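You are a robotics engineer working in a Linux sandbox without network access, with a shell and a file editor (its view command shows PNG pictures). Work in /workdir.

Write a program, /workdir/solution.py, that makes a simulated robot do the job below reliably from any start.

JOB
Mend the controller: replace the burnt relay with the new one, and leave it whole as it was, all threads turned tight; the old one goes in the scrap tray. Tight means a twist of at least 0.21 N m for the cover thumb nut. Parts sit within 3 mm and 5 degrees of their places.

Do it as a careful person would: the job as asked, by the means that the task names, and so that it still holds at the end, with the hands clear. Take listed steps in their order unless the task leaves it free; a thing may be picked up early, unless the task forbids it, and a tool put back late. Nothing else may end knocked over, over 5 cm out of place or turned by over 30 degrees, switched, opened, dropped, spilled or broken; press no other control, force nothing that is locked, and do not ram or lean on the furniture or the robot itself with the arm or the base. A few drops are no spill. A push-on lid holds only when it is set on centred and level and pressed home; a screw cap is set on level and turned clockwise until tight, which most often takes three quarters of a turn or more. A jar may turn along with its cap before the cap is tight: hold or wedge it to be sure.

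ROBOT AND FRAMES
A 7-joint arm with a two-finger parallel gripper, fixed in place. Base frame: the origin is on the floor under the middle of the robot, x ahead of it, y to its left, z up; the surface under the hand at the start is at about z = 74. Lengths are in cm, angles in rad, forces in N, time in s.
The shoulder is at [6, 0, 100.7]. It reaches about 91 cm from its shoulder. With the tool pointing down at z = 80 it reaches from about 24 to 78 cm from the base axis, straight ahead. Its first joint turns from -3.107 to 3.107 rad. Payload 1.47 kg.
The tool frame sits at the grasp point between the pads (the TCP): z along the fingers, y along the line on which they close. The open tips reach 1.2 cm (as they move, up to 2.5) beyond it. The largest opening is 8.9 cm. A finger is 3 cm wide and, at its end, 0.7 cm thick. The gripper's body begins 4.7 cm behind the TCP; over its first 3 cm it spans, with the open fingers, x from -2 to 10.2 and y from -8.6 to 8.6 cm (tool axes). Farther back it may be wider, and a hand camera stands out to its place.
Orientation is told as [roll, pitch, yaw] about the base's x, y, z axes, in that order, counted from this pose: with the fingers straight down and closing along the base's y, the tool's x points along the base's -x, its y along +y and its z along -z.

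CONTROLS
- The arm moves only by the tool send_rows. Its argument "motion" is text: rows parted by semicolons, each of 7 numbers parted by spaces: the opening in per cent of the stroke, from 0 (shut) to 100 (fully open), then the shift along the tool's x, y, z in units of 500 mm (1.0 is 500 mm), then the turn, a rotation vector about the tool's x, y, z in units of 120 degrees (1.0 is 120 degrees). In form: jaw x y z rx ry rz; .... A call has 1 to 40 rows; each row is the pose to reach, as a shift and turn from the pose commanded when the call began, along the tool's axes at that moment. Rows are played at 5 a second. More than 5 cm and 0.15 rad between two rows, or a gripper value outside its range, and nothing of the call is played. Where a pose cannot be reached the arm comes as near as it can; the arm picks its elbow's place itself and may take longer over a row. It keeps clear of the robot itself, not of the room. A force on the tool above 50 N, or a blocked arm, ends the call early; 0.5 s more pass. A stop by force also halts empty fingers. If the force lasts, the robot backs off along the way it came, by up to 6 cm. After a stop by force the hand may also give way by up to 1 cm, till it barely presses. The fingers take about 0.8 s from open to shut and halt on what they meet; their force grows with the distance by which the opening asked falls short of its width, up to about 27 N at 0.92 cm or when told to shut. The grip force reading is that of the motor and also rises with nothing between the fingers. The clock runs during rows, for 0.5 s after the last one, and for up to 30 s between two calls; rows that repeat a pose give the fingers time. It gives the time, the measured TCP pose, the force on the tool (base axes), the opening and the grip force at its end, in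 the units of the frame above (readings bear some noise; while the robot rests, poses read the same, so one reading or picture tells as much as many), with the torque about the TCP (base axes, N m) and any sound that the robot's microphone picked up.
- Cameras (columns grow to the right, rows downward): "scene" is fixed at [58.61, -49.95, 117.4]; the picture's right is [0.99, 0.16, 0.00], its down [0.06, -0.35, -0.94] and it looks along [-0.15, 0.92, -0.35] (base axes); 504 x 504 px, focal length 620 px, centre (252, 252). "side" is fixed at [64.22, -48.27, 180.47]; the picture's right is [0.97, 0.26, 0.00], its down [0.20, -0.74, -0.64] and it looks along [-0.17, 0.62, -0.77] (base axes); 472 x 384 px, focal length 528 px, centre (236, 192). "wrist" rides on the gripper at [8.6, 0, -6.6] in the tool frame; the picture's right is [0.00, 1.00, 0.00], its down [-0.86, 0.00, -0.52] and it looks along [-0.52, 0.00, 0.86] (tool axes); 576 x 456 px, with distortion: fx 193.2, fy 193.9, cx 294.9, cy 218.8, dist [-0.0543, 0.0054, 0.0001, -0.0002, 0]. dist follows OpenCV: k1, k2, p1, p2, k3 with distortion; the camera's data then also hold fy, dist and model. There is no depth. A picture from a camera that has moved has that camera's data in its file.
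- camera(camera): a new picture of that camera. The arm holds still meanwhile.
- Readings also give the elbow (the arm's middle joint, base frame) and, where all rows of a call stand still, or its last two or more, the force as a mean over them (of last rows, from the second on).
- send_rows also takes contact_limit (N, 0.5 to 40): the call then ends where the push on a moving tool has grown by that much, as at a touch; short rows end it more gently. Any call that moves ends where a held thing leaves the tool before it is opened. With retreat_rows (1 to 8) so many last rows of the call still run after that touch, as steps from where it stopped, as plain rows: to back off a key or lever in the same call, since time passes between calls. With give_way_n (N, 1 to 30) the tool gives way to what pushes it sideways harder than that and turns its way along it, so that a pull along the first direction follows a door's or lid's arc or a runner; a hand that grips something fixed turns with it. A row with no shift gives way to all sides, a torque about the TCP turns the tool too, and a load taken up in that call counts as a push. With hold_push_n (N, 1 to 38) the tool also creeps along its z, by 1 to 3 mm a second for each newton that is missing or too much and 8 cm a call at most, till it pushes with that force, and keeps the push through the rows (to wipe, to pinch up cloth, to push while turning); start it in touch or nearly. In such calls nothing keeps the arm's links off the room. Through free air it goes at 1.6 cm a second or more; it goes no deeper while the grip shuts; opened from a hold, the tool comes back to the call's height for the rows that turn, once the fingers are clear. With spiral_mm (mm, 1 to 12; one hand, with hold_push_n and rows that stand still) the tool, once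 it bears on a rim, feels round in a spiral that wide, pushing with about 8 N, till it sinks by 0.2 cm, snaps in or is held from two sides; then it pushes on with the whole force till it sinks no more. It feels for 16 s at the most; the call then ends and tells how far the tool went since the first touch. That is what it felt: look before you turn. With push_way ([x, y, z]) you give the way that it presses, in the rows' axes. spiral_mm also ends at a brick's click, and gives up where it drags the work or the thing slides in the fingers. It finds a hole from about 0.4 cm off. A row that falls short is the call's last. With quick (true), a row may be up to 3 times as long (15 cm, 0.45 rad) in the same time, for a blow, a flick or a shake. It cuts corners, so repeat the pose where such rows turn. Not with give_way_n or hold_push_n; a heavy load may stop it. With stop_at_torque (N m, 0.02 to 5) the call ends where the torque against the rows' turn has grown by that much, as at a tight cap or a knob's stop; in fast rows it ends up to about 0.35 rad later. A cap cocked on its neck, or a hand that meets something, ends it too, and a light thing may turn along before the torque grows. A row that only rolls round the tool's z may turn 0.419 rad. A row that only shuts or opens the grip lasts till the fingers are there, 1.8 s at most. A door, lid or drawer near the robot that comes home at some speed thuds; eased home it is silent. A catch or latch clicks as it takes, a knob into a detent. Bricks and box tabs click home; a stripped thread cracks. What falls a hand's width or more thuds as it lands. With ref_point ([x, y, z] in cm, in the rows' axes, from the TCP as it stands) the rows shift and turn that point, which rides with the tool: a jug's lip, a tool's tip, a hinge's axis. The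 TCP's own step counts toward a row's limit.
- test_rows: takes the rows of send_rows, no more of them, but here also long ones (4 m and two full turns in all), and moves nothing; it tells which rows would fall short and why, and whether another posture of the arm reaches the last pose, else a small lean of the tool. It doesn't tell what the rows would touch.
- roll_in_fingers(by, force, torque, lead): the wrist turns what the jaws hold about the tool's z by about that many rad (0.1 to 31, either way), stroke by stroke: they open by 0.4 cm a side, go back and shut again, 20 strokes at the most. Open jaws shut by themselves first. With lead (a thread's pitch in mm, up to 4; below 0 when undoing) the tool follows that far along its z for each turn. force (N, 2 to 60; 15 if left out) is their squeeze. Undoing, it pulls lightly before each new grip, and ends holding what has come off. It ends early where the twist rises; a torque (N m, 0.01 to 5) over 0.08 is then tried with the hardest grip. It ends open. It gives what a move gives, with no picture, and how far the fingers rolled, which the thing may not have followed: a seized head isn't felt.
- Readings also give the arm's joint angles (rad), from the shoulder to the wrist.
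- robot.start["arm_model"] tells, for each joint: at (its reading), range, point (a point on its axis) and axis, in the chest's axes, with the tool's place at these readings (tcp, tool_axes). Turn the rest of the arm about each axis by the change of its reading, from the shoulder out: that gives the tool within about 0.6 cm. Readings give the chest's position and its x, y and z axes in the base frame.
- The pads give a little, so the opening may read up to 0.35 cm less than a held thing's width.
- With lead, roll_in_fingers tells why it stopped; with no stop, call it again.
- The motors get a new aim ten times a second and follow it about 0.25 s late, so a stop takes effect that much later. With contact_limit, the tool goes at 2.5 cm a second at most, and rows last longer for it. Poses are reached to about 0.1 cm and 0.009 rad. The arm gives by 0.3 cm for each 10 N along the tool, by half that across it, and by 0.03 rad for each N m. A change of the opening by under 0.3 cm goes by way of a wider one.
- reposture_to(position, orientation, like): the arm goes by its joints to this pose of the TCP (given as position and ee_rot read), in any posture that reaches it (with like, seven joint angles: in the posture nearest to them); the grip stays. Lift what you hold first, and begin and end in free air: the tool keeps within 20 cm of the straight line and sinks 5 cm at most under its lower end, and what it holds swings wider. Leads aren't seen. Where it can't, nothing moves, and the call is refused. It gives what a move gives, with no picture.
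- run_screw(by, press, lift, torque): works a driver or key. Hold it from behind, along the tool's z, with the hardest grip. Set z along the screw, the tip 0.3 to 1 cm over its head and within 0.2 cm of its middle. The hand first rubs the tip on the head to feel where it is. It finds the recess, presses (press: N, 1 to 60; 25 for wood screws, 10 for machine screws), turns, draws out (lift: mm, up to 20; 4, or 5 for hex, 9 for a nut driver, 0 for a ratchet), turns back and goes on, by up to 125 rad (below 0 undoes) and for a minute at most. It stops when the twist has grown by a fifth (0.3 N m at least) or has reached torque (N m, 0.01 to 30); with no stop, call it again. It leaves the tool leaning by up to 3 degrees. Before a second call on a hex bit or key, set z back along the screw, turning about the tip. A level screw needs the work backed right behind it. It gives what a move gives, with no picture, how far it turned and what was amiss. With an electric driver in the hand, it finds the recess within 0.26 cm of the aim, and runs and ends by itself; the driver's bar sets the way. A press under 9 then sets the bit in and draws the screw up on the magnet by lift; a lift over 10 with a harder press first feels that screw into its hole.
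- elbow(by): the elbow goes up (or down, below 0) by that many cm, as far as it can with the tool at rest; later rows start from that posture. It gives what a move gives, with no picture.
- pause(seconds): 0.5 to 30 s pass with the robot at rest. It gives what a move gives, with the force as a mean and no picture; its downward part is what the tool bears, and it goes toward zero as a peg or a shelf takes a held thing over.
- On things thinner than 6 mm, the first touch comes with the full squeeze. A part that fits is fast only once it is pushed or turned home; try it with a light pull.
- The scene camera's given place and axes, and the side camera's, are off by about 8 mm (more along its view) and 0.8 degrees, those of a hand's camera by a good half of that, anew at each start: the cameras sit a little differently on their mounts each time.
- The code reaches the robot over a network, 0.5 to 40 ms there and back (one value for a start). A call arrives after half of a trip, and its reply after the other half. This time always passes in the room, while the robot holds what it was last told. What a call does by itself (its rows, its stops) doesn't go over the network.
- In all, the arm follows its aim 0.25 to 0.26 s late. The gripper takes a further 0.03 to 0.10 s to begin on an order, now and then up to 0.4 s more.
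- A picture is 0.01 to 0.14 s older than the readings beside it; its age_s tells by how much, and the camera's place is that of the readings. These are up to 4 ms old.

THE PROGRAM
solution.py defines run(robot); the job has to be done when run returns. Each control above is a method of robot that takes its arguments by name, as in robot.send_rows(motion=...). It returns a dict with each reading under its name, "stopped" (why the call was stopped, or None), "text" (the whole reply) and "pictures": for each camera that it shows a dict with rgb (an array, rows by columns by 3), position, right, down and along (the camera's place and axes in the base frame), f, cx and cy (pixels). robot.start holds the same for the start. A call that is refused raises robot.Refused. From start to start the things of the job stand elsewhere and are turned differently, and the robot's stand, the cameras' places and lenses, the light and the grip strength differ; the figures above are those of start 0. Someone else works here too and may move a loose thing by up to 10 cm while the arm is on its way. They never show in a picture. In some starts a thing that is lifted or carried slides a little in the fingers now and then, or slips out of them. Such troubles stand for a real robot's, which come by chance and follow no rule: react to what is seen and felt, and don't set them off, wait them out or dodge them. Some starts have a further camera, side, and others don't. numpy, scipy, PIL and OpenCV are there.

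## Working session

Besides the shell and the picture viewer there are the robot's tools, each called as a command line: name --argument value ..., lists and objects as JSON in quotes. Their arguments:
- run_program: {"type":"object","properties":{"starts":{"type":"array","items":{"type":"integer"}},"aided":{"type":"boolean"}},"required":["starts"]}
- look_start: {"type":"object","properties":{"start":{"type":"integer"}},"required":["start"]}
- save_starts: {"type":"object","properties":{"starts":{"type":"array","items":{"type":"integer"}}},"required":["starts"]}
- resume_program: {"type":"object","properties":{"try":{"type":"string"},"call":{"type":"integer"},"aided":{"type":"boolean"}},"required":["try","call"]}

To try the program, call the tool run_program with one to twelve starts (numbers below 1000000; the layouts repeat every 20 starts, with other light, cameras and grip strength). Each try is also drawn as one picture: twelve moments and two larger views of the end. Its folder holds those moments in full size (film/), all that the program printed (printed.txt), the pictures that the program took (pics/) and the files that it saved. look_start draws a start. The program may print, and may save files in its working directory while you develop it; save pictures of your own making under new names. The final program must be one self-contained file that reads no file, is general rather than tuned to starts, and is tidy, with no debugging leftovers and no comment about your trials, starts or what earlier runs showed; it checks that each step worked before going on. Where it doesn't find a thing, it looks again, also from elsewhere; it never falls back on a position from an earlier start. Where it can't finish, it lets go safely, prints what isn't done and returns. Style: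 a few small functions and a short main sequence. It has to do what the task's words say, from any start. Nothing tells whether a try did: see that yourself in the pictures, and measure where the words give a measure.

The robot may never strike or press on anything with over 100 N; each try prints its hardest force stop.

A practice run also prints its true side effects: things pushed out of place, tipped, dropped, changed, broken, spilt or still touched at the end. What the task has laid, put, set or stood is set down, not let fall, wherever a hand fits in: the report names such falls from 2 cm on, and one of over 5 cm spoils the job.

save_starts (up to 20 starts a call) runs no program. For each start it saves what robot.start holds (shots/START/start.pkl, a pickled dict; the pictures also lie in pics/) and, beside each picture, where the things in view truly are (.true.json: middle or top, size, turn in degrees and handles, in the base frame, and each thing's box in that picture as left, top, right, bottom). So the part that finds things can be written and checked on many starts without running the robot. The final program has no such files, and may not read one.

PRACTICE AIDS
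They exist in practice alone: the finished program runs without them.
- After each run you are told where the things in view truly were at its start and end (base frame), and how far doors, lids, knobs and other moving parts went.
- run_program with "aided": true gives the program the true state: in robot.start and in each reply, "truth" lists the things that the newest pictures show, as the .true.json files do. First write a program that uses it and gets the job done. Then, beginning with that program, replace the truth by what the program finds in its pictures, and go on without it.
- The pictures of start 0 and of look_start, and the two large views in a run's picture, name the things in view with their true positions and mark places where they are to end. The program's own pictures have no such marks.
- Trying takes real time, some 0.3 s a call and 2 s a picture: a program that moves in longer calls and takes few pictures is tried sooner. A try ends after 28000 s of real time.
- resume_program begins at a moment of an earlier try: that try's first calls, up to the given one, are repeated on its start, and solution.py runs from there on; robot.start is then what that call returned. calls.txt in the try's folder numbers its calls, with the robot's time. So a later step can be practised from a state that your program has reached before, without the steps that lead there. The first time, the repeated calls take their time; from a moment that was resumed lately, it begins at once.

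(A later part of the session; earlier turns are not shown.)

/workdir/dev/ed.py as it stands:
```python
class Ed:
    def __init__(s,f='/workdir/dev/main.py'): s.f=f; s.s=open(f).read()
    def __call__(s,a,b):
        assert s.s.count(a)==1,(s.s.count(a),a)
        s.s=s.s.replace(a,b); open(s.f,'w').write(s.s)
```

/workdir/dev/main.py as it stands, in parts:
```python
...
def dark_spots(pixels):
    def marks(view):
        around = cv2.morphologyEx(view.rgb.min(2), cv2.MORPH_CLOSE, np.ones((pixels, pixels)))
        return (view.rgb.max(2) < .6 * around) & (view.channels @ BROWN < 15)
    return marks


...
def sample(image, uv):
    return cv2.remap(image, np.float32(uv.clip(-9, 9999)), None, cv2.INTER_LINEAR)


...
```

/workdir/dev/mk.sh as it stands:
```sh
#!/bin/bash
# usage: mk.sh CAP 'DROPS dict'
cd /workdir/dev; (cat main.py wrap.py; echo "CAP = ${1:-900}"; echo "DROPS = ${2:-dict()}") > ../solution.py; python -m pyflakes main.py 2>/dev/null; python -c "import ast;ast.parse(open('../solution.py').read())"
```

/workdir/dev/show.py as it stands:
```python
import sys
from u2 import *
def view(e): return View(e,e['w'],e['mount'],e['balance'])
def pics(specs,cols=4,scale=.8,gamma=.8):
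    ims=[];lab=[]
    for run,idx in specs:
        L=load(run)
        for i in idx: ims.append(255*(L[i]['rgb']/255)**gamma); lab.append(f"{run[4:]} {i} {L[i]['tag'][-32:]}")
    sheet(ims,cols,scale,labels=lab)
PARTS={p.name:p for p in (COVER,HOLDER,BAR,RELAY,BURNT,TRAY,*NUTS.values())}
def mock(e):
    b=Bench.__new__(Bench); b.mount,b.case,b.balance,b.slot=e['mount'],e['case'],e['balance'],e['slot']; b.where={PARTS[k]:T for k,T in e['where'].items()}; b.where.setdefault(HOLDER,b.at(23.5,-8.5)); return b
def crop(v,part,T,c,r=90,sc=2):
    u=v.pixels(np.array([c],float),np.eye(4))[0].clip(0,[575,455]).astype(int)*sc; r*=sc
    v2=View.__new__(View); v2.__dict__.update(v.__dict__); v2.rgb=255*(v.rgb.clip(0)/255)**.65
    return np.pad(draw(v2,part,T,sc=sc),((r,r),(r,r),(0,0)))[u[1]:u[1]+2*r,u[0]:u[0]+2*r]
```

View /tmp/m.png

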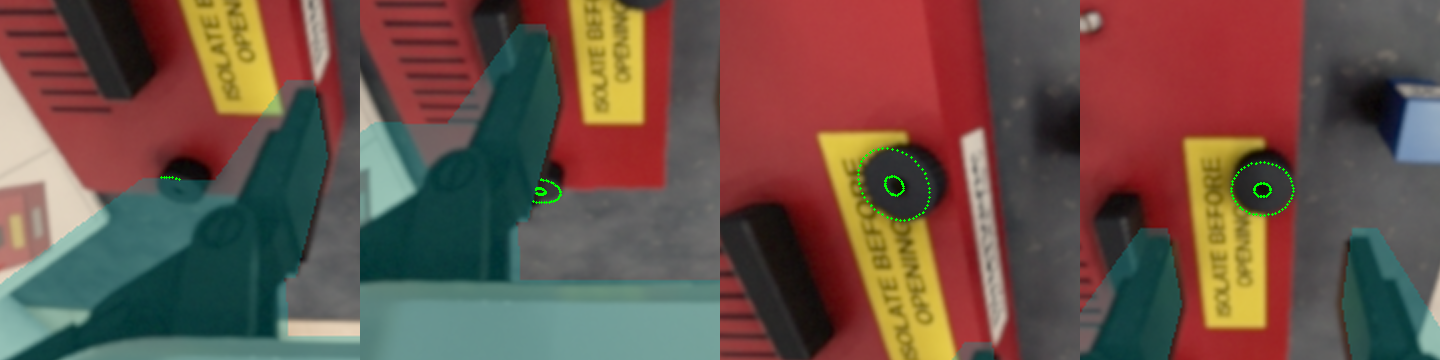

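```bash
cd /workdir/dev; export OMP_NUM_THREADS=1; python - <<'E'
from ed import Ed; sub=Ed()
sub("dark_spots(17), turns=0, good=.5)","dark_spots(17), turns=0, good=.42)")
sub("""sample(self.clear, uv)[0] > 0


    def mask""","""sample(self.clear, uv)[0] > 0

    def mask""")
E
ls ../runs | tail -30; time python u8.py nut 12 $(ls ../runs | grep -E '^01[34]_')
```

```text
009_start2
009_start3
009_start4
009_start5
009_start7
009_start8
009_start9
010_start16
010_start9
011_start16
011_start9
012_start1
012_start11
012_start18
013_start0
013_start13
013_start16
013_start18
013_start2
013_start3
013_start4
013_start5
013_start6
013_start7
013_start8
013_start9
014_start10
014_start12
014_start18
014_start8
right thumb nut 24 err 0.17 score [0.48 0.68] out [0.62 0.78] t 0.6
   BAD right thumb nut ['start10[17] 11.7', 'start10[18, 19] None', 'start12[16] 11.6', 'start12[17, 18] None']
left thumb nut 12 err 0.57 score [0.51 0.66] out [0.58 0.81] t 0.6
   BAD left thumb nut ['start6[115] 0.8', 'start6[121] 25.3', 'start6[123] 0.9']
real	0m30.459s
user	0m45.498s
sys	0m7.693s
```

```bash
cd /workdir/dev; ./mk.sh 2400; tail -3 ../solution.py
```

```text
        print('sim', S['t'], 'wall', round(time.time() - t0), 'pics', len(LOG))
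CAP = 2400
DROPS = dict()
```

run_program --starts '[18,8,6,16,5,14,15,17,19,1,10,12]' --aided true

```text
start 18: the program ran to its end; ended at 1008 s after 601 calls; force stops 0; side effects: none; picture: runs/015_start18/film.png
truly, at the start (base frame, cm): controller cover middle [47.8, 35.4, 82.7], turned -45.0 degrees; relay middle [53.8, 17.4, 75.7], turned -172.0 degrees; cover thumb nut middle [40.2, 43.0, 82.4], turned -45.0 degrees; cover thumb nut middle [55.4, 27.7, 82.4], turned -45.0 degrees; scrap tray top [66.1, 24.4, 74.4], turned 42.0 degrees; kiln controller middle [47.8, 35.4, 78.2], turned -45.0 degrees; leaflet middle [65.5, 56.4, 87.3], turned -39.0 degrees; scrap tray middle [66.1, 24.4, 75.5], turned 42.0 degrees
truly, at the end (base frame, cm): controller cover middle [47.7, 35.3, 82.7], turned -45.0 degrees; relay middle [47.8, 35.4, 77.8], turned 135.0 degrees; cover thumb nut middle [40.1, 43.0, 82.4], turned -175.0 degrees; cover thumb nut middle [55.4, 27.7, 82.4], turned -125.0 degrees; burnt relay middle [66.6, 23.9, 76.9], turned 131.0 degrees; scrap tray top [66.1, 24.4, 74.4], turned 42.0 degrees; kiln controller middle [47.8, 35.4, 78.2], turned -45.0 degrees; leaflet middle [65.5, 56.4, 87.3], turned -39.0 degrees; scrap tray middle [66.1, 24.4, 75.5], turned 42.0 degrees; spares holder middle [56.1, 8.9, 75.1], turned -51.0 degrees
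plug_in: the new relay has moved
The controller is mended.
sim 1008.3 wall 1363 pics 100

start 8: the program ran to its end; ended at 904 s after 527 calls; force stops 0; side effects: none; picture: runs/015_start8/film.png
truly, at the start (base frame, cm): controller cover middle [47.8, 28.3, 82.7], turned -45.0 degrees; relay middle [41.0, 14.0, 76.5], turned -137.0 degrees; cover thumb nut middle [40.2, 35.9, 82.4], turned -45.0 degrees; cover thumb nut middle [55.4, 20.6, 82.4], turned -45.0 degrees; scrap tray top [69.7, 14.8, 74.4], turned -45.0 degrees
truly, at the end (base frame, cm): controller cover middle [47.8, 28.3, 82.7], turned -45.0 degrees; relay middle [47.8, 28.3, 77.8], turned 135.0 degrees; cover thumb nut middle [40.2, 35.9, 82.4], turned -148.0 degrees; cover thumb nut middle [55.4, 20.6, 82.4], turned -104.0 degrees; burnt relay middle [67.7, 16.7, 75.8], turned 139.0 degrees; scrap tray top [69.7, 14.9, 74.4], turned -45.0 degrees; kiln controller middle [47.8, 28.3, 78.2], turned -45.0 degrees; leaflet middle [62.3, 51.2, 87.3], turned -47.0 degrees; spares holder middle [58.4, 5.7, 75.1], turned -45.0 degrees; scrap tray middle [69.7, 14.9, 75.5], turned -45.0 degrees
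put_back: the keeper bar has moved
The controller is mended.
sim 903.6 wall 1298 pics 98

start 6: the program ran to its end; ended at 886 s after 543 calls; force stops 0; side effects: none; picture: runs/015_start6/film.png
truly, at the start (base frame, cm): controller cover middle [44.3, 46.0, 82.7], turned -45.0 degrees; relay middle [64.2, 21.2, 76.5], turned -70.0 degrees; cover thumb nut middle [36.6, 53.6, 82.4], turned -45.0 degrees; cover thumb nut middle [51.9, 38.3, 82.4], turned -45.0 degrees; scrap tray top [66.2, 32.5, 74.4], turned -45.0 degrees; spares holder middle [54.9, 23.3, 75.1], turned -45.0 degrees; kiln controller middle [44.3, 46.0, 78.2], turned -45.0 degrees; scrap tray middle [66.2, 32.5, 75.5], turned -45.0 degrees
truly, at the end (base frame, cm): controller cover middle [44.4, 45.9, 82.7], turned -45.0 degrees; relay middle [44.3, 46.0, 77.8], turned -45.0 degrees; cover thumb nut middle [36.6, 53.6, 82.4], turned -132.0 degrees; cover thumb nut middle [51.9, 38.3, 82.4], turned -121.0 degrees; burnt relay middle [66.0, 32.5, 76.9], turned 0.0 degrees; scrap tray top [66.2, 32.5, 74.4], turned -45.0 degrees; kiln controller middle [44.3, 45.9, 78.2], turned -45.0 degrees; leaflet middle [56.3, 68.5, 87.3], turned -57.0 degrees; spares holder middle [54.9, 23.3, 75.1], turned -45.0 degrees; scrap tray middle [66.2, 32.5, 75.5], turned -45.0 degrees
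scrap: the hand does not get there
The controller is mended.
sim 886.4 wall 1244 pics 93

start 16: the program ran to its end; ended at 909 s after 546 calls; force stops 0; side effects: none; picture: runs/015_start16/film.png
truly, at the start (base frame, cm): controller cover middle [37.2, 31.8, 82.7], turned -45.0 degrees; relay middle [66.7, 10.2, 76.5], turned 111.0 degrees; cover thumb nut middle [29.6, 39.5, 82.4], turned -45.0 degrees; cover thumb nut middle [44.8, 24.2, 82.4], turned -45.0 degrees; scrap tray top [59.1, 18.4, 74.4], turned -45.0 degrees; spares holder middle [47.8, 9.2, 75.1], turned -45.0 degrees; scrap tray middle [59.1, 18.4, 75.5], turned -45.0 degrees; kiln controller middle [37.2, 31.8, 78.2], turned -45.0 degrees
truly, at the end (base frame, cm): controller cover middle [37.1, 31.8, 82.7], turned -45.0 degrees; relay middle [37.1, 31.9, 77.8], turned 135.0 degrees; cover thumb nut middle [29.5, 39.4, 82.4], turned 14.0 degrees; cover thumb nut middle [44.8, 24.2, 82.4], turned -35.0 degrees; burnt relay middle [59.0, 17.9, 76.9], turned -90.0 degrees; scrap tray top [59.1, 18.4, 74.4], turned -45.0 degrees; kiln controller middle [37.2, 31.8, 78.2], turned -45.0 degrees; leaflet middle [59.5, 42.4, 87.3], turned -44.0 degrees; spares holder middle [47.8, 9.2, 75.1], turned -45.0 degrees; scrap tray middle [59.1, 18.4, 75.5], turned -45.0 degrees
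put_back: it slipped out of the fingers
The controller is mended.
sim 908.6 wall 1259 pics 91

start 5: the program ran to its end; ended at 817 s after 493 calls; force stops 0; side effects: none; picture: runs/015_start5/film.png
truly, at the start (base frame, cm): controller cover middle [37.2, 38.9, 82.7], turned -45.0 degrees; relay middle [56.3, 8.5, 76.5], turned -8.0 degrees; cover thumb nut middle [29.6, 46.5, 82.4], turned -45.0 degrees; cover thumb nut middle [44.8, 31.3, 82.4], turned -45.0 degrees; scrap tray top [59.1, 25.5, 74.4], turned -45.0 degrees; kiln controller middle [37.2, 38.9, 78.2], turned -45.0 degrees; spares holder middle [47.8, 16.3, 75.1], turned -45.0 degrees; scrap tray middle [59.1, 25.5, 75.5], turned -45.0 degrees; leaflet middle [60.0, 48.3, 87.3], turned -46.0 degrees
truly, at the end (base frame, cm): controller cover middle [37.0, 38.8, 82.7], turned -45.0 degrees; relay middle [37.1, 38.9, 77.8], turned -45.0 degrees; cover thumb nut middle [29.4, 46.4, 82.4], turned -124.0 degrees; cover thumb nut middle [44.8, 31.2, 82.4], turned 26.0 degrees; burnt relay middle [58.7, 25.6, 76.9], turned 1.0 degrees; scrap tray top [59.1, 25.5, 74.4], turned -45.0 degrees; kiln controller middle [37.1, 38.8, 78.2], turned -45.0 degrees; leaflet middle [60.0, 48.3, 87.3], turned -46.0 degrees; spares holder middle [47.8, 16.3, 75.1], turned -45.0 degrees; scrap tray middle [59.1, 25.5, 75.5], turned -45.0 degrees
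The controller is mended.
sim 817.0 wall 1178 pics 80

start 14: the program ran to its end; ended at 828 s after 483 calls; force stops 0; side effects: none; picture: runs/015_start14/film.png
truly, at the start (base frame, cm): controller cover middle [37.2, 31.8, 82.7], turned -45.0 degrees; relay middle [40.0, 6.8, 76.5], turned -179.0 degrees; cover thumb nut middle [29.6, 39.5, 82.4], turned -45.0 degrees; cover thumb nut middle [44.8, 24.2, 82.4], turned -45.0 degrees; scrap tray top [59.1, 18.4, 74.4], turned -45.0 degrees; kiln controller middle [37.2, 31.8, 78.2], turned -45.0 degrees; leaflet middle [49.3, 53.7, 87.3], turned -57.0 degrees
truly, at the end (base frame, cm): controller cover middle [37.1, 31.8, 82.7], turned -45.0 degrees; relay middle [37.2, 31.8, 77.8], turned 135.0 degrees; cover thumb nut middle [29.5, 39.5, 82.4], turned -3.0 degrees; cover thumb nut middle [44.8, 24.2, 82.4], turned -26.0 degrees; burnt relay middle [59.1, 17.9, 76.9], turned -90.0 degrees; scrap tray top [59.1, 18.4, 74.4], turned -45.0 degrees; kiln controller middle [37.2, 31.8, 78.2], turned -45.0 degrees; leaflet middle [49.3, 53.7, 87.3], turned -57.0 degrees; spares holder middle [47.8, 9.2, 75.1], turned -45.0 degrees; scrap tray middle [59.1, 18.4, 75.5], turned -45.0 degrees
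The controller is mended.
sim 827.7 wall 1214 pics 81

start 15: the program ran to its end; ended at 803 s after 480 calls; force stops 0; side effects: none; picture: runs/015_start15/film.png
truly, at the start (base frame, cm): controller cover middle [33.7, 42.4, 82.7], turned -45.0 degrees; relay middle [53.4, 13.6, 76.5], turned -44.0 degrees; cover thumb nut middle [26.0, 50.1, 82.4], turned -45.0 degrees; cover thumb nut middle [41.3, 34.8, 82.4], turned -45.0 degrees; scrap tray top [55.6, 29.0, 74.4], turned -45.0 degrees; spares holder middle [44.3, 19.8, 75.1], turned -45.0 degrees
truly, at the end (base frame, cm): controller cover middle [33.6, 42.5, 82.7], turned -45.0 degrees; relay middle [33.7, 42.4, 77.8], turned -45.0 degrees; cover thumb nut middle [26.0, 50.1, 82.4], turned -157.0 degrees; cover thumb nut middle [41.3, 34.8, 82.4], turned 41.0 degrees; burnt relay middle [55.1, 28.9, 76.9], turned 1.0 degrees; scrap tray top [55.6, 29.0, 74.4], turned -45.0 degrees; kiln controller middle [33.6, 42.4, 78.2], turned -45.0 degrees; leaflet middle [54.3, 61.3, 87.3], turned -41.0 degrees; spares holder middle [44.3, 19.8, 75.1], turned -45.0 degrees; scrap tray middle [55.6, 29.0, 75.5], turned -45.0 degrees
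The controller is mended.
sim 802.7 wall 1135 pics 81

start 17: the program ran to its end; ended at 791 s after 377 calls; force stops 0; side effects: none; picture: runs/015_start17/film.png
truly, at the start (base frame, cm): controller cover middle [33.7, 35.4, 82.7], turned -45.0 degrees; relay middle [41.6, 7.0, 76.5], turned 48.0 degrees; cover thumb nut middle [26.0, 43.0, 82.4], turned -45.0 degrees; cover thumb nut middle [41.3, 27.7, 82.4], turned -45.0 degrees; scrap tray top [55.6, 21.9, 74.4], turned -45.0 degrees; kiln controller middle [33.7, 35.4, 78.2], turned -45.0 degrees; leaflet middle [60.2, 44.8, 87.3], turned -36.0 degrees; scrap tray middle [55.6, 21.9, 75.5], turned -45.0 degrees; spares holder middle [44.3, 12.7, 75.1], turned -45.0 degrees
truly, at the end (base frame, cm): keeper bar middle [1.4, 48.3, 74.4], turned -45.0 degrees; controller cover middle [12.4, 56.7, 75.3], turned -45.0 degrees; relay middle [29.3, 39.7, 77.8], turned -45.0 degrees; relay middle [41.6, 7.0, 76.5], turned 48.0 degrees; relay middle [38.0, 31.0, 77.8], turned -45.0 degrees; cover thumb nut middle [15.9, 33.1, 74.7], turned -22.0 degrees; cover thumb nut middle [21.6, 27.5, 74.7], turned 103.0 degrees; burnt relay middle [43.2, 29.3, 77.2], turned 145.0 degrees; scrap tray top [55.6, 21.9, 74.4], turned -45.0 degrees; kiln controller middle [33.7, 35.4, 78.2], turned -45.0 degrees; spares holder middle [44.3, 12.7, 75.1], turned -45.0 degrees; leaflet middle [60.2, 44.8, 87.3], turned -36.0 degrees; scrap tray middle [55.6, 21.9, 75.5], turned -45.0 degrees
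scrap: it slipped out of the fingers
scrap: something is in the way of the burnt relay
scrap: the burnt relay is out of reach
scrap: it found no way there; nothing moved
scrap: it found no way there; nothing moved
scrap: it found no way there; nothing moved
Not done: put the burnt relay in the scrap tray; plug in the new relay; put the keeper bar back; put the cover back; screw on the right nut; screw on the left nut
sim 790.6 wall 1207 pics 76

start 19: the program ran to its end; ended at 1341 s after 690 calls; force stops 0; side effects: none; picture: runs/015_start19/film.png
truly, at the start (base frame, cm): controller cover middle [47.8, 35.4, 82.7], turned -45.0 degrees; relay middle [67.4, 11.4, 76.5], turned -112.0 degrees; cover thumb nut middle [40.2, 43.0, 82.4], turned -45.0 degrees; cover thumb nut middle [55.4, 27.7, 82.4], turned -45.0 degrees; scrap tray top [69.7, 21.9, 74.4], turned -45.0 degrees; spares holder middle [58.4, 12.7, 75.1], turned -45.0 degrees; scrap tray middle [69.7, 21.9, 75.5], turned -45.0 degrees; kiln controller middle [47.8, 35.4, 78.2], turned -45.0 degrees
truly, at the end (base frame, cm): controller cover middle [47.7, 35.3, 82.7], turned -45.0 degrees; relay middle [47.8, 35.3, 77.8], turned -45.0 degrees; cover thumb nut middle [40.1, 42.9, 82.4], turned -164.0 degrees; cover thumb nut middle [55.4, 27.7, 82.4], turned -131.0 degrees; burnt relay middle [69.7, 21.6, 76.9], turned -90.0 degrees; scrap tray top [69.7, 21.9, 74.4], turned -45.0 degrees; kiln controller middle [47.8, 35.3, 78.2], turned -45.0 degrees; leaflet middle [60.9, 56.9, 87.3], turned -32.0 degrees; spares holder middle [58.4, 12.7, 75.1], turned -45.0 degrees; scrap tray middle [69.7, 21.9, 75.5], turned -45.0 degrees
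take_off: it slipped out of the fingers
take_off: the keeper bar is out of reach
take_off: the keeper bar is out of reach
take_off: the keeper bar is out of reach
take_off: the keeper bar is out of reach
take_off: the keeper bar is not to be seen
take_off: the keeper bar is out of reach
take_off: the keeper bar is out of reach
take_off: the keeper bar is out of reach
take_off: the keeper bar is not to be seen
take_off: the keeper bar is out of reach
take_off: the keeper bar is out of reach
take_off: the keeper bar is out of reach
take_off: the keeper bar is not to be seen
take_off: the keeper bar is out of reach
take_off: the keeper bar is out of reach
take_off: the keeper bar is out of reach
The controller is mended.
sim 1340.6 wall 2039 pics 151

start 1: the program ran to its end; ended at 851 s after 513 calls; force stops 0; side effects: none; picture: runs/015_start1/film.png
truly, at the start (base frame, cm): controller cover middle [40.7, 35.4, 82.7], turned -45.0 degrees; relay middle [60.5, 4.7, 76.5], turned -7.0 degrees; cover thumb nut middle [33.1, 43.0, 82.4], turned -45.0 degrees; cover thumb nut middle [48.4, 27.7, 82.4], turned -45.0 degrees; scrap tray top [62.6, 21.9, 74.4], turned -45.0 degrees; kiln controller middle [40.7, 35.4, 78.2], turned -45.0 degrees
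truly, at the end (base frame, cm): controller cover middle [40.7, 35.3, 82.7], turned -45.0 degrees; relay middle [40.8, 35.3, 77.8], turned -45.0 degrees; cover thumb nut middle [33.1, 43.0, 82.4], turned 12.0 degrees; cover thumb nut middle [48.4, 27.7, 82.4], turned 28.0 degrees; burnt relay middle [62.8, 21.9, 76.9], turned 0.0 degrees; scrap tray top [62.7, 21.9, 74.4], turned -45.0 degrees; kiln controller middle [40.7, 35.4, 78.2], turned -45.0 degrees; leaflet middle [62.7, 47.9, 87.3], turned -41.0 degrees; spares holder middle [51.3, 12.7, 75.1], turned -45.0 degrees; scrap tray middle [62.7, 21.9, 75.5], turned -45.0 degrees
take_off: it slipped out of the fingers
The controller is mended.
sim 850.7 wall 1174 pics 81

start 10: the program ran to its end; ended at 791 s after 473 calls; force stops 0; side effects: none; picture: runs/015_start10/film.png
truly, at the start (base frame, cm): controller cover middle [37.2, 38.9, 82.7], turned -45.0 degrees; relay middle [62.6, 13.5, 76.5], turned -92.0 degrees; cover thumb nut middle [29.6, 46.5, 82.4], turned -45.0 degrees; cover thumb nut middle [44.8, 31.3, 82.4], turned -45.0 degrees; scrap tray top [59.1, 25.5, 74.4], turned -45.0 degrees; spares holder middle [47.8, 16.3, 75.1], turned -45.0 degrees
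truly, at the end (base frame, cm): controller cover middle [37.1, 38.9, 82.7], turned -45.0 degrees; relay middle [37.1, 38.9, 77.8], turned -45.0 degrees; cover thumb nut middle [29.5, 46.5, 82.4], turned -113.0 degrees; cover thumb nut middle [44.8, 31.2, 82.4], turned 4.0 degrees; burnt relay middle [58.7, 25.4, 76.9], turned 1.0 degrees; scrap tray top [59.1, 25.5, 74.4], turned -45.0 degrees; kiln controller middle [37.2, 38.9, 78.2], turned -45.0 degrees; leaflet middle [52.2, 59.1, 87.3], turned -50.0 degrees; spares holder middle [47.8, 16.3, 75.1], turned -45.0 degrees; scrap tray middle [59.1, 25.5, 75.5], turned -45.0 degrees
The controller is mended.
sim 791.4 wall 1140 pics 78

start 12: the program ran to its end; ended at 989 s after 578 calls; force stops 0; side effects: none; picture: runs/015_start12/film.png
truly, at the start (base frame, cm): controller cover middle [44.3, 31.8, 82.7], turned -45.0 degrees; relay middle [42.2, 14.3, 76.5], turned -142.0 degrees; cover thumb nut middle [36.6, 39.5, 82.4], turned -45.0 degrees; cover thumb nut middle [51.9, 24.2, 82.4], turned -45.0 degrees; scrap tray top [66.2, 18.4, 74.4], turned -45.0 degrees; kiln controller middle [44.3, 31.8, 78.2], turned -45.0 degrees; leaflet middle [65.4, 43.7, 87.3], turned -48.0 degrees; spares holder middle [54.9, 9.2, 75.1], turned -45.0 degrees; scrap tray middle [66.2, 18.4, 75.5], turned -45.0 degrees
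truly, at the end (base frame, cm): controller cover middle [44.2, 31.9, 82.7], turned -45.0 degrees; relay middle [44.3, 31.8, 77.8], turned 135.0 degrees; cover thumb nut middle [36.6, 39.4, 82.4], turned 26.0 degrees; cover thumb nut middle [51.9, 24.2, 82.4], turned -74.0 degrees; burnt relay middle [66.2, 18.0, 76.9], turned -90.0 degrees; scrap tray top [66.2, 18.4, 74.4], turned -45.0 degrees; kiln controller middle [44.3, 31.8, 78.2], turned -45.0 degrees; leaflet middle [65.4, 43.7, 87.3], turned -48.0 degrees; spares holder middle [54.9, 9.2, 75.1], turned -45.0 degrees; scrap tray middle [66.2, 18.4, 75.5], turned -45.0 degrees
take_off: it slipped out of the fingers
take_off: the keeper bar is out of reach
take_off: the keeper bar is out of reach
take_off: the keeper bar is out of reach
take_off: the keeper bar is out of reach
take_off: the keeper bar is not to be seen
The controller is mended.
sim 988.5 wall 1437 pics 104
```

```bash
cd /workdir/runs; awk '/===== scrap/{f=1} f' 015_start17/trace.txt | cut -c1-260 | grep -v 'PIC' | head -90
```

```text
  344.7 ===== scrap [] ERR [-0.1  -0.    0.06] yaw -0.03
  345.7     elbow {'by': 20} [-33.49 -13.46  12.14  -0.01   0.     0.  ] F [0.1, -0.8, -0.4] Mz 0.02 w 3.59 q [ 0.31 -0.09  0.84 -0.61] ['out of reach, approached as far as the arm can: row 1']
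  348.6    measure_case>look_from>look>travel>move   [ 2.71 -0.3  17.1   0.   -0.   -0.  ] F [-0.6, -1.2, 0.1] Mz 0.0 w 3.59 q [-0.03 -0.    0.93 -1.5 ] 
  352.0    measure_case>look_from>look>travel>move   [-0.29 -5.48 16.9   0.01 -0.   -1.57] F [0.7, -0.2, 0.7] Mz -0.01 w 3.59 q [ 0.03 -0.    0.91  0.15] 
  352.0 * measure_case ERR [-0.1   0.01  0.06] yaw 0.02 cpu 0.2
  355.5    find>inspect>look>travel>move   [20.1  -0.95 11.97  0.01 -0.    3.14] F [-0.5, 1.0, 0.0] Mz -0.02 w 4.99 q [-0.15  0.03  0.8   1.22] 
  357.1    find>inspect>look>travel>move   [25.1   6.21 12.16 -0.    0.    3.13] F [-0.2, -0.5, -0.4] Mz 0.0 w 4.99 q [-0.16  0.07  0.9   1.16] 
  357.1 * spot scrap tray [25.03  5.99  0.    0.    0.    0.  ] ERR [-0.08 -0.01  0.  ] yaw 0.1 tilt 0/None cpu 0.7
  357.1 * find scrap tray [25.03  5.99  0.    0.    0.    0.  ] ERR [-0.08 -0.01  0.  ] yaw 0.1 tilt 0/None cpu 0.9
  362.6    take>grasp>find>measure_case>look_from>look>travel>move   [ 5.46  0.51 16.34  0.    0.   -0.41] F [-0.3, -0.1, 0.0] Mz 0.0 w 4.99 q [ 0.23 -0.    0.91 -1.16] 
  364.1    take>grasp>find>measure_case>look_from>look>travel>move   [ 2.58 -0.19 16.96  0.    0.    0.01] F [1.1, -0.4, 0.6] Mz 0.01 w 4.99 q [ 0.26  0.01  0.93 -1.51] 
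  367.5    take>grasp>find>measure_case>look_from>look>travel>move   [-0.06 -5.73 17.13  0.   -0.   -1.57] F [0.0, 0.2, -0.5] Mz -0.02 w 4.99 q [0.3  0.07 0.92 0.09] 
  367.5 * measure_case ERR [-0.09 -0.01  0.06] yaw 0.05 cpu 0.2
  367.5 * find burnt relay [-0.   0.   1.3  0.   0.   0. ] ERR [-0.06 -0.07  0.  ] yaw 0.1 tilt 0/0 cpu 0.2
  371.0    take>grasp>travel>move   [ 0.06 -0.09 11.95 -0.01  0.    0.  ] F [0.1, 0.0, -0.1] Mz -0.02 w 4.99 q [ 0.27 -0.03  0.79 -1.43] 
  372.1    take>grasp>settle   [ 0.06 -0.04 11.93  0.    0.    0.  ] F [0.1, 0.0, -0.4] Mz 0.0 w 4.99 q [ 0.27 -0.03  0.78 -1.43] 
  373.2    take>grasp>settle   [-0.04  0.07 11.93  0.    0.    0.  ] F [0.2, 0.5, 0.1] Mz 0.0 w 4.99 q [ 0.27 -0.03  0.78 -1.42] 
  374.4    take>grasp>settle   [-0.03  0.06 11.94  0.    0.    0.  ] F [0.0, -0.3, -1.3] Mz -0.02 w 4.99 q [ 0.27 -0.03  0.78 -1.42] 
  375.5    take>grasp>settle   [-0.08 -0.03 11.94 -0.01  0.    0.  ] F [0.1, -0.4, -0.5] Mz 0.0 w 4.99 q [ 0.27 -0.03  0.79 -1.43] 
  376.6    take>grasp>settle   [ 0.04  0.01 11.93 -0.01  0.    0.  ] F [0.2, 0.4, -0.6] Mz -0.03 w 4.99 q [ 0.27 -0.03  0.79 -1.43] 
  379.8    take>grasp>move  {'contact_limit': 4} [0.05 0.   6.37 0.   0.   0.  ] F [0.7, 0.4, 0.2] Mz 0.02 w 4.99 q [ 0.26 -0.09  0.62 -1.38] 
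  381.1    take>grasp>fingers   [ 0.02  0.    6.38 -0.   -0.01  0.  ] F [-2.7, -1.2, 0.9] Mz -0.04 w 3.41 q [ 0.26 -0.1   0.64 -1.37] 
  381.1 * grasp burnt relay held [-0.06  0.01 -5.08  0.    0.01 -0.  ] cpu 0.3
  383.2    take>lift>rise>move  {'contact_limit': 30} [ 0.05  0.05  8.89  0.   -0.01 -0.  ] F [0.6, 0.5, -1.5] Mz 0.0 w 3.41 q [ 0.27 -0.07  0.7  -1.4 ] ['heard: pop']
  384.8    carry>travel>rise>move   [ 0.06 -0.07 14.85  0.   -0.01 -0.  ] F [0.4, 0.1, -0.9] Mz 0.01 w 3.41 q [ 0.28 -0.02  0.87 -1.43] 
  387.5    carry>travel>move   [22.39  5.25 14.73 -0.01 -0.01  0.7 ] F [0.7, -0.8, 0.0] Mz 0.01 w 0.0 q [ 0.14 -0.06  0.93 -2.55] ['stopped in row 12: the held thing left the tool; the commanded pose is now the measured on']
  388.6    let_go>fingers   [22.19  5.29 14.7  -0.   -0.01  0.7 ] F [-0.1, -1.1, -0.2] Mz -0.01 w 1.43 q [ 0.14 -0.06  0.93 -2.55] 
  390.8    let_go>rise>move   [22.19  5.34 17.78 -0.   -0.01  0.7 ] F [-0.5, 0.1, 0.1] Mz 0.0 w 1.43 q [ 0.15 -0.05  1.01 -2.56] 
  391.9    let_go>travel>move   [22.19  5.34 17.77 -0.   -0.01  0.7 ] F [-0.1, 1.0, -0.5] Mz 0.01 w 1.43 q [ 0.15 -0.05  1.01 -2.56] 
  393.2    rise>move   [22.29  5.31 20.92 -0.   -0.01  0.7 ] F [-1.1, -0.2, -0.7] Mz 0.02 w 1.43 q [ 0.15 -0.04  1.1  -2.56] 
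  394.0     elbow {'by': 20} [22.29  5.31 20.9  -0.   -0.01  0.7 ] F [0.1, -0.2, -0.7] Mz -0.01 w 1.43 q [ 0.15 -0.04  1.1  -2.56] ['out of reach, approached as far as the arm can: row 1']
  396.2    find>inspect>look>travel>move   [29.89 -0.98 12.13 -0.    0.    0.  ] F [-0.3, 0.8, -0.5] Mz -0.02 w 5.0 q [ 0.03 -0.01  0.84 -2.08] 
  397.8    find>inspect>look>travel>move   [24.96  5.88 12.02  0.    0.    0.  ] F [-0.8, 0.1, -0.4] Mz 0.04 w 5.0 q [ 0.08 -0.03  0.88 -1.92] 
  397.8 * spot scrap tray [24.98  5.97  0.    0.    0.   -0.  ] ERR [-0.11 -0.01  0.  ] yaw -0.2 tilt 0/None cpu 0.6
  397.8 * find scrap tray [24.98  5.97  0.    0.    0.   -0.  ] ERR [-0.11 -0.01  0.  ] yaw -0.2 tilt 0/None cpu 0.7
  401.8    take>grasp>find>look_from>look>travel>move   [25.97 -5.62 21.1   0.01 -0.   -1.57] F [0.0, 0.0, 0.4] Mz 0.0 w 5.0 q [-0.04 -0.01  1.04 -0.48] 
  401.8 * spot burnt relay [23.53 -9.11  1.55 -0.73  0.06  0.03] ERR [12.56 -9.91  0.22] yaw -9.7 tilt 42/0 cpu 13.0
  416.6    take>grasp>find>inspect>look>travel>move   [ 31.08 -12.14  12.07  -0.    -0.    -1.57] F [0.5, 0.0, -0.2] Mz 0.01 w 5.0 q [-0.14 -0.01  0.77 -0.67] 
  418.2    take>grasp>find>inspect>look>travel>move   [23.73 -7.12 11.97 -0.   -0.   -1.57] F [0.1, -0.5, 0.3] Mz 0.03 w 5.0 q [-0.02 -0.    0.77 -0.45] 
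  418.2 * spot burnt relay None none cpu 11.6
  418.2 * spot burnt relay None none cpu 8.7
  440.3    take>grasp>find>look_from>look>travel>move   [ 16.07 -16.94  21.15  -0.     0.01  -1.57] F [-0.6, -0.1, 0.2] Mz 0.03 w 5.0 q [-0.02 -0.01  1.12 -0.36] 
  440.3 * spot burnt relay None none cpu 11.6
  453.9    take>grasp>find>look_from>look>travel>move   [ 35.79 -16.21  21.     0.    -0.    -1.57] F [0.3, -0.8, -0.3] Mz 0.02 w 5.0 q [-0.31 -0.07  1.03 -0.76] 
  453.9 * spot burnt relay None none cpu 9.4
  466.2    take>grasp>find>look_from>look>travel>move   [-0.01 -6.01 21.25  0.   -0.   -1.57] F [0.2, 0.6, 0.0] Mz 0.0 w 5.0 q [0.28 0.08 1.05 0.07] 
  466.2 * spot burnt relay [13.57  3.   -0.13  0.64  0.18 -2.87] ERR [ 1.46  0.15 -1.08] yaw 0.3 tilt 26/0 cpu 11.0
  481.8    take>grasp>find>inspect>look>travel>move   [15.95  7.46 12.72  0.01 -0.    2.02] F [-1.2, 0.8, 0.7] Mz 0.01 w 5.0 q [ 0.12 -0.04  0.89  2.52] 
  483.2    take>grasp>find>inspect>look>travel>move   [17.66  8.72 11.83  0.    0.    1.75] F [-0.4, -0.1, -0.9] Mz -0.02 w 5.0 q [ 0.07 -0.03  0.9   2.76] 
  484.8    take>grasp>find>inspect>look>travel>move   [11.29  2.19 12.22 -0.   -0.    1.75] F [-0.3, -0.1, 0.6] Mz 0.02 w 5.0 q [ 0.11 -0.02  0.81  2.86] 
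  484.8 * spot burnt relay [10.7   4.07  0.8  -0.02  0.58 -3.06] ERR [-0.34  0.7  -0.08] yaw -8.2 tilt 21/0 cpu 13.4
  499.8    take>grasp>find>inspect>look>travel>move   [17.71  8.49 12.04  0.01 -0.    1.6 ] F [0.6, -0.1, -0.6] Mz 0.0 w 5.0 q [ 0.05 -0.02  0.89  2.9 ] 
  501.4    take>grasp>find>inspect>look>travel>move   [10.77  2.96 11.87 -0.    0.    1.6 ] F [0.3, 0.1, -0.2] Mz 0.0 w 5.0 q [ 0.08 -0.02  0.81  3.02] 
  501.4 * spot burnt relay [11.45  4.62  0.98  0.23  0.71 -2.94] ERR [ 0.07  1.   -0.03] yaw -6.0 tilt 29/0 cpu 8.5
  501.4 * find burnt relay [11.45  4.62  0.98  0.23  0.71 -2.94] ERR [ 0.07  1.   -0.03] yaw -6.0 tilt 29/0 cpu 87.8
  511.1    take>grasp>travel>rise>move   [10.77  2.94 12.68 -0.    0.    1.6 ] F [0.6, 0.5, 0.0] Mz -0.03 w 4.27 q [ 0.09 -0.02  0.83  3.01] 
  512.4    take>grasp>travel>move   [10.71  3.2  12.63 -0.13 -0.14  1.64] F [0.1, 0.2, -0.3] Mz 0.0 w 4.27 q [-0.69 -0.06  0.79  3.06] 
  513.5    take>grasp>settle   [10.78  3.3  12.54 -0.13 -0.14  1.64] F [-0.2, 0.0, -1.2] Mz 0.0 w 4.27 q [-0.69 -0.06  0.79  3.05] 
  516.1    take>grasp>move  {'contact_limit': 4} [10.79  3.19  8.34 -0.13 -0.14  1.64] F [0.2, 0.1, 0.2] Mz -0.02 w 4.27 q [-0.65  0.01  0.68  3.02] ['stopped in row 9: the force on the tool changed by as much as was asked; the commanded pos']
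  516.1 !! grasp something is in the way of the burnt relay
  517.1    let_go>fingers   [10.79  3.2   8.36 -0.13 -0.14  1.64] F [0.5, -0.2, -0.4] Mz 0.02 w 4.27 q [-0.65  0.01  0.68  3.02] 
  519.2    let_go>rise>move   [10.88  3.33 11.37 -0.13 -0.14  1.64] F [0.0, -0.7, -0.8] Mz -0.03 w 4.27 q [-0.67 -0.04  0.76  3.04] 
  520.3    let_go>travel>rise>move   [10.84  3.25 12.56 -0.13 -0.14  1.64] F [-0.1, 0.0, -0.1] Mz -0.03 w 4.27 q [-0.68 -0.06  0.79  3.06] 
  521.5    let_go>travel>move   [10.84  3.24 12.55 -0.13 -0.14  1.64] F [-0.2, -0.6, -0.2] Mz 0.0 w 4.27 q [-0.68 -0.06  0.79  3.06] 
  523.0    rise>move   [10.92  3.37 21.2  -0.13 -0.14  1.64] F [0.2, -0.6, -0.2] Mz -0.02 w 4.27 q [-1.07 -0.11  1.03  3.06] 
  523.8     elbow {'by': 20} [10.92  3.35 21.18 -0.13 -0.14  1.64] F [0.2, 0.0, 0.2] Mz 0.02 w 4.27 q [-1.07 -0.11  1.03  3.06] ['out of reach, approached as far as the arm can: row 1']
  523.8    test_rows would fall short: row 4, 5 (row 4: joint 7 at its end (1 is at the shoulder); short by 1.3 cm and 1.536 rad; another posture of the arm reaches the la
  526.2    find>inspect>look>travel>move   [31.94 11.25 12.16  0.    0.    1.57] F [0.3, 0.7, -0.4] Mz 0.02 w 5.0 q [-0.76  0.55  1.13  2.39] 
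  527.8    find>inspect>look>travel>move   [24.93  5.75 12.1   0.   -0.    1.57] F [-0.4, -1.1, 0.6] Mz -0.02 w 5.0 q [-0.87  0.47  0.96  2.46] 
  527.8 * spot scrap tray [25.02  5.93 -0.    0.    0.   -0.  ] ERR [-0.07 -0.05 -0.  ] yaw -0.1 tilt 0/None cpu 0.6
  527.8 * find scrap tray [25.02  5.93 -0.    0.    0.   -0.  ] ERR [-0.07 -0.05 -0.  ] yaw -0.1 tilt 0/None cpu 0.8
  533.0    take>grasp>find>look_from>look>travel>move   [ 3.19 -4.07 19.9  -0.    0.   -1.98] F [-0.6, 0.2, 0.5] Mz 0.04 w 5.0 q [-0.64 -0.15  1.02  0.59] 
  534.5    take>grasp>find>look_from>look>travel>move   [-0.16 -5.73 21.1  -0.    0.   -1.57] F [-0.1, 0.5, 0.2] Mz -0.01 w 5.0 q [-0.6  -0.18  1.06  0.3 ] 
  534.5 * spot burnt relay [13.61  1.6  -0.69  0.52 -0.38 -2.96] ERR [ 1.65 -0.29 -1.62] yaw -0.8 tilt 25/0 cpu 11.0
  547.8    take>grasp>find>inspect>look>travel>move   [20.   -1.77 12.28  0.   -0.   -1.41] F [0.5, -1.0, 0.6] Mz 0.0 w 5.0 q [-0.95  0.16  0.81 -0.61] 
  549.4    take>grasp>find>inspect>look>travel>move   [11.58  2.29 11.92  0.   -0.   -1.41] F [-0.6, -0.3, -0.2] Mz -0.03 w 5.0 q [-0.9   0.26  0.83 -0.48] 
  549.4 * spot burnt relay None none cpu 9.4
  549.4 * spot burnt relay [10.94 -0.99 -0.74 -0.16 -0.7  -2.94] ERR [ 0.04 -2.31 -1.72] yaw -5.1 tilt 27/0 cpu 10.9
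  574.5    take>grasp>find>inspect>look>travel>move   [17.05  5.51 12.03  0.   -0.01  2.19] F [0.3, -0.4, -0.6] Mz 0.0 w 5.0 q [-1.26  0.76  1.06  1.78] 
  576.2    take>grasp>find>inspect>look>travel>move   [18.04  6.06 12.01  0.   -0.    1.66] F [-0.1, 0.7, 0.2] Mz -0.03 w 5.0 q [-1.3   0.84  1.13  2.25] 
  577.8    take>grasp>find>inspect>look>travel>move   [11.48  0.6  12.21  0.   -0.    1.65] F [-0.2, -0.8, 0.3] Mz 0.01 w 5.0 q [-1.5   0.84  1.07  2.33] 
  577.8 * spot burnt relay [ 9.87  4.99  0.8  -0.28  0.82 -2.87] ERR [-0.68  1.25 -0.32] yaw 0.7 tilt 34/0 cpu 9.0
  590.2    take>grasp>find>inspect>look>travel>move   [ 6.32 -5.19 12.   -0.01  0.01 -3.05] F [0.9, -0.3, 0.0] Mz -0.01 w 5.0 q [-1.79  0.54  0.85  1.04] 
  591.8    take>grasp>find>inspect>look>travel>move   [10.81  2.45 11.96 -0.   -0.   -3.04] F [-0.8, -0.5, 0.9] Mz 0.0 w 5.0 q [-1.23  0.51  0.9   0.99] 
  591.8 * spot burnt relay None none cpu 10.1
  591.8 * spot burnt relay [ 8.73  2.88  1.49  0.33 -0.36 -1.48] ERR [-3.44  0.44  0.55] yaw 83.4 tilt 25/0 cpu 7.1
  612.3    take>grasp>find>look_from>look>travel>move   [ 15.89 -16.7   21.23  -0.    -0.01  -1.57] F [0.0, 0.8, 0.1] Mz -0.02 w 5.0 q [-2.43  0.51  1.26 -0.83] 
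  612.3 * spot burnt relay None none cpu 6.1
  620.3    take>grasp>find>look_from>look>travel>move   [25.93 -5.51 20.81 -0.    0.   -1.57] F [0.2, 0.2, 0.1] Mz 0.02 w 5.0 q [-1.94  0.24  1.06 -0.67] 
  620.3 * spot burnt relay [23.59 -9.17  1.3  -0.73  0.04  0.01] ERR [12.58 -9.97 -0.04] yaw -10.3 tilt 42/0 cpu 8.6
```

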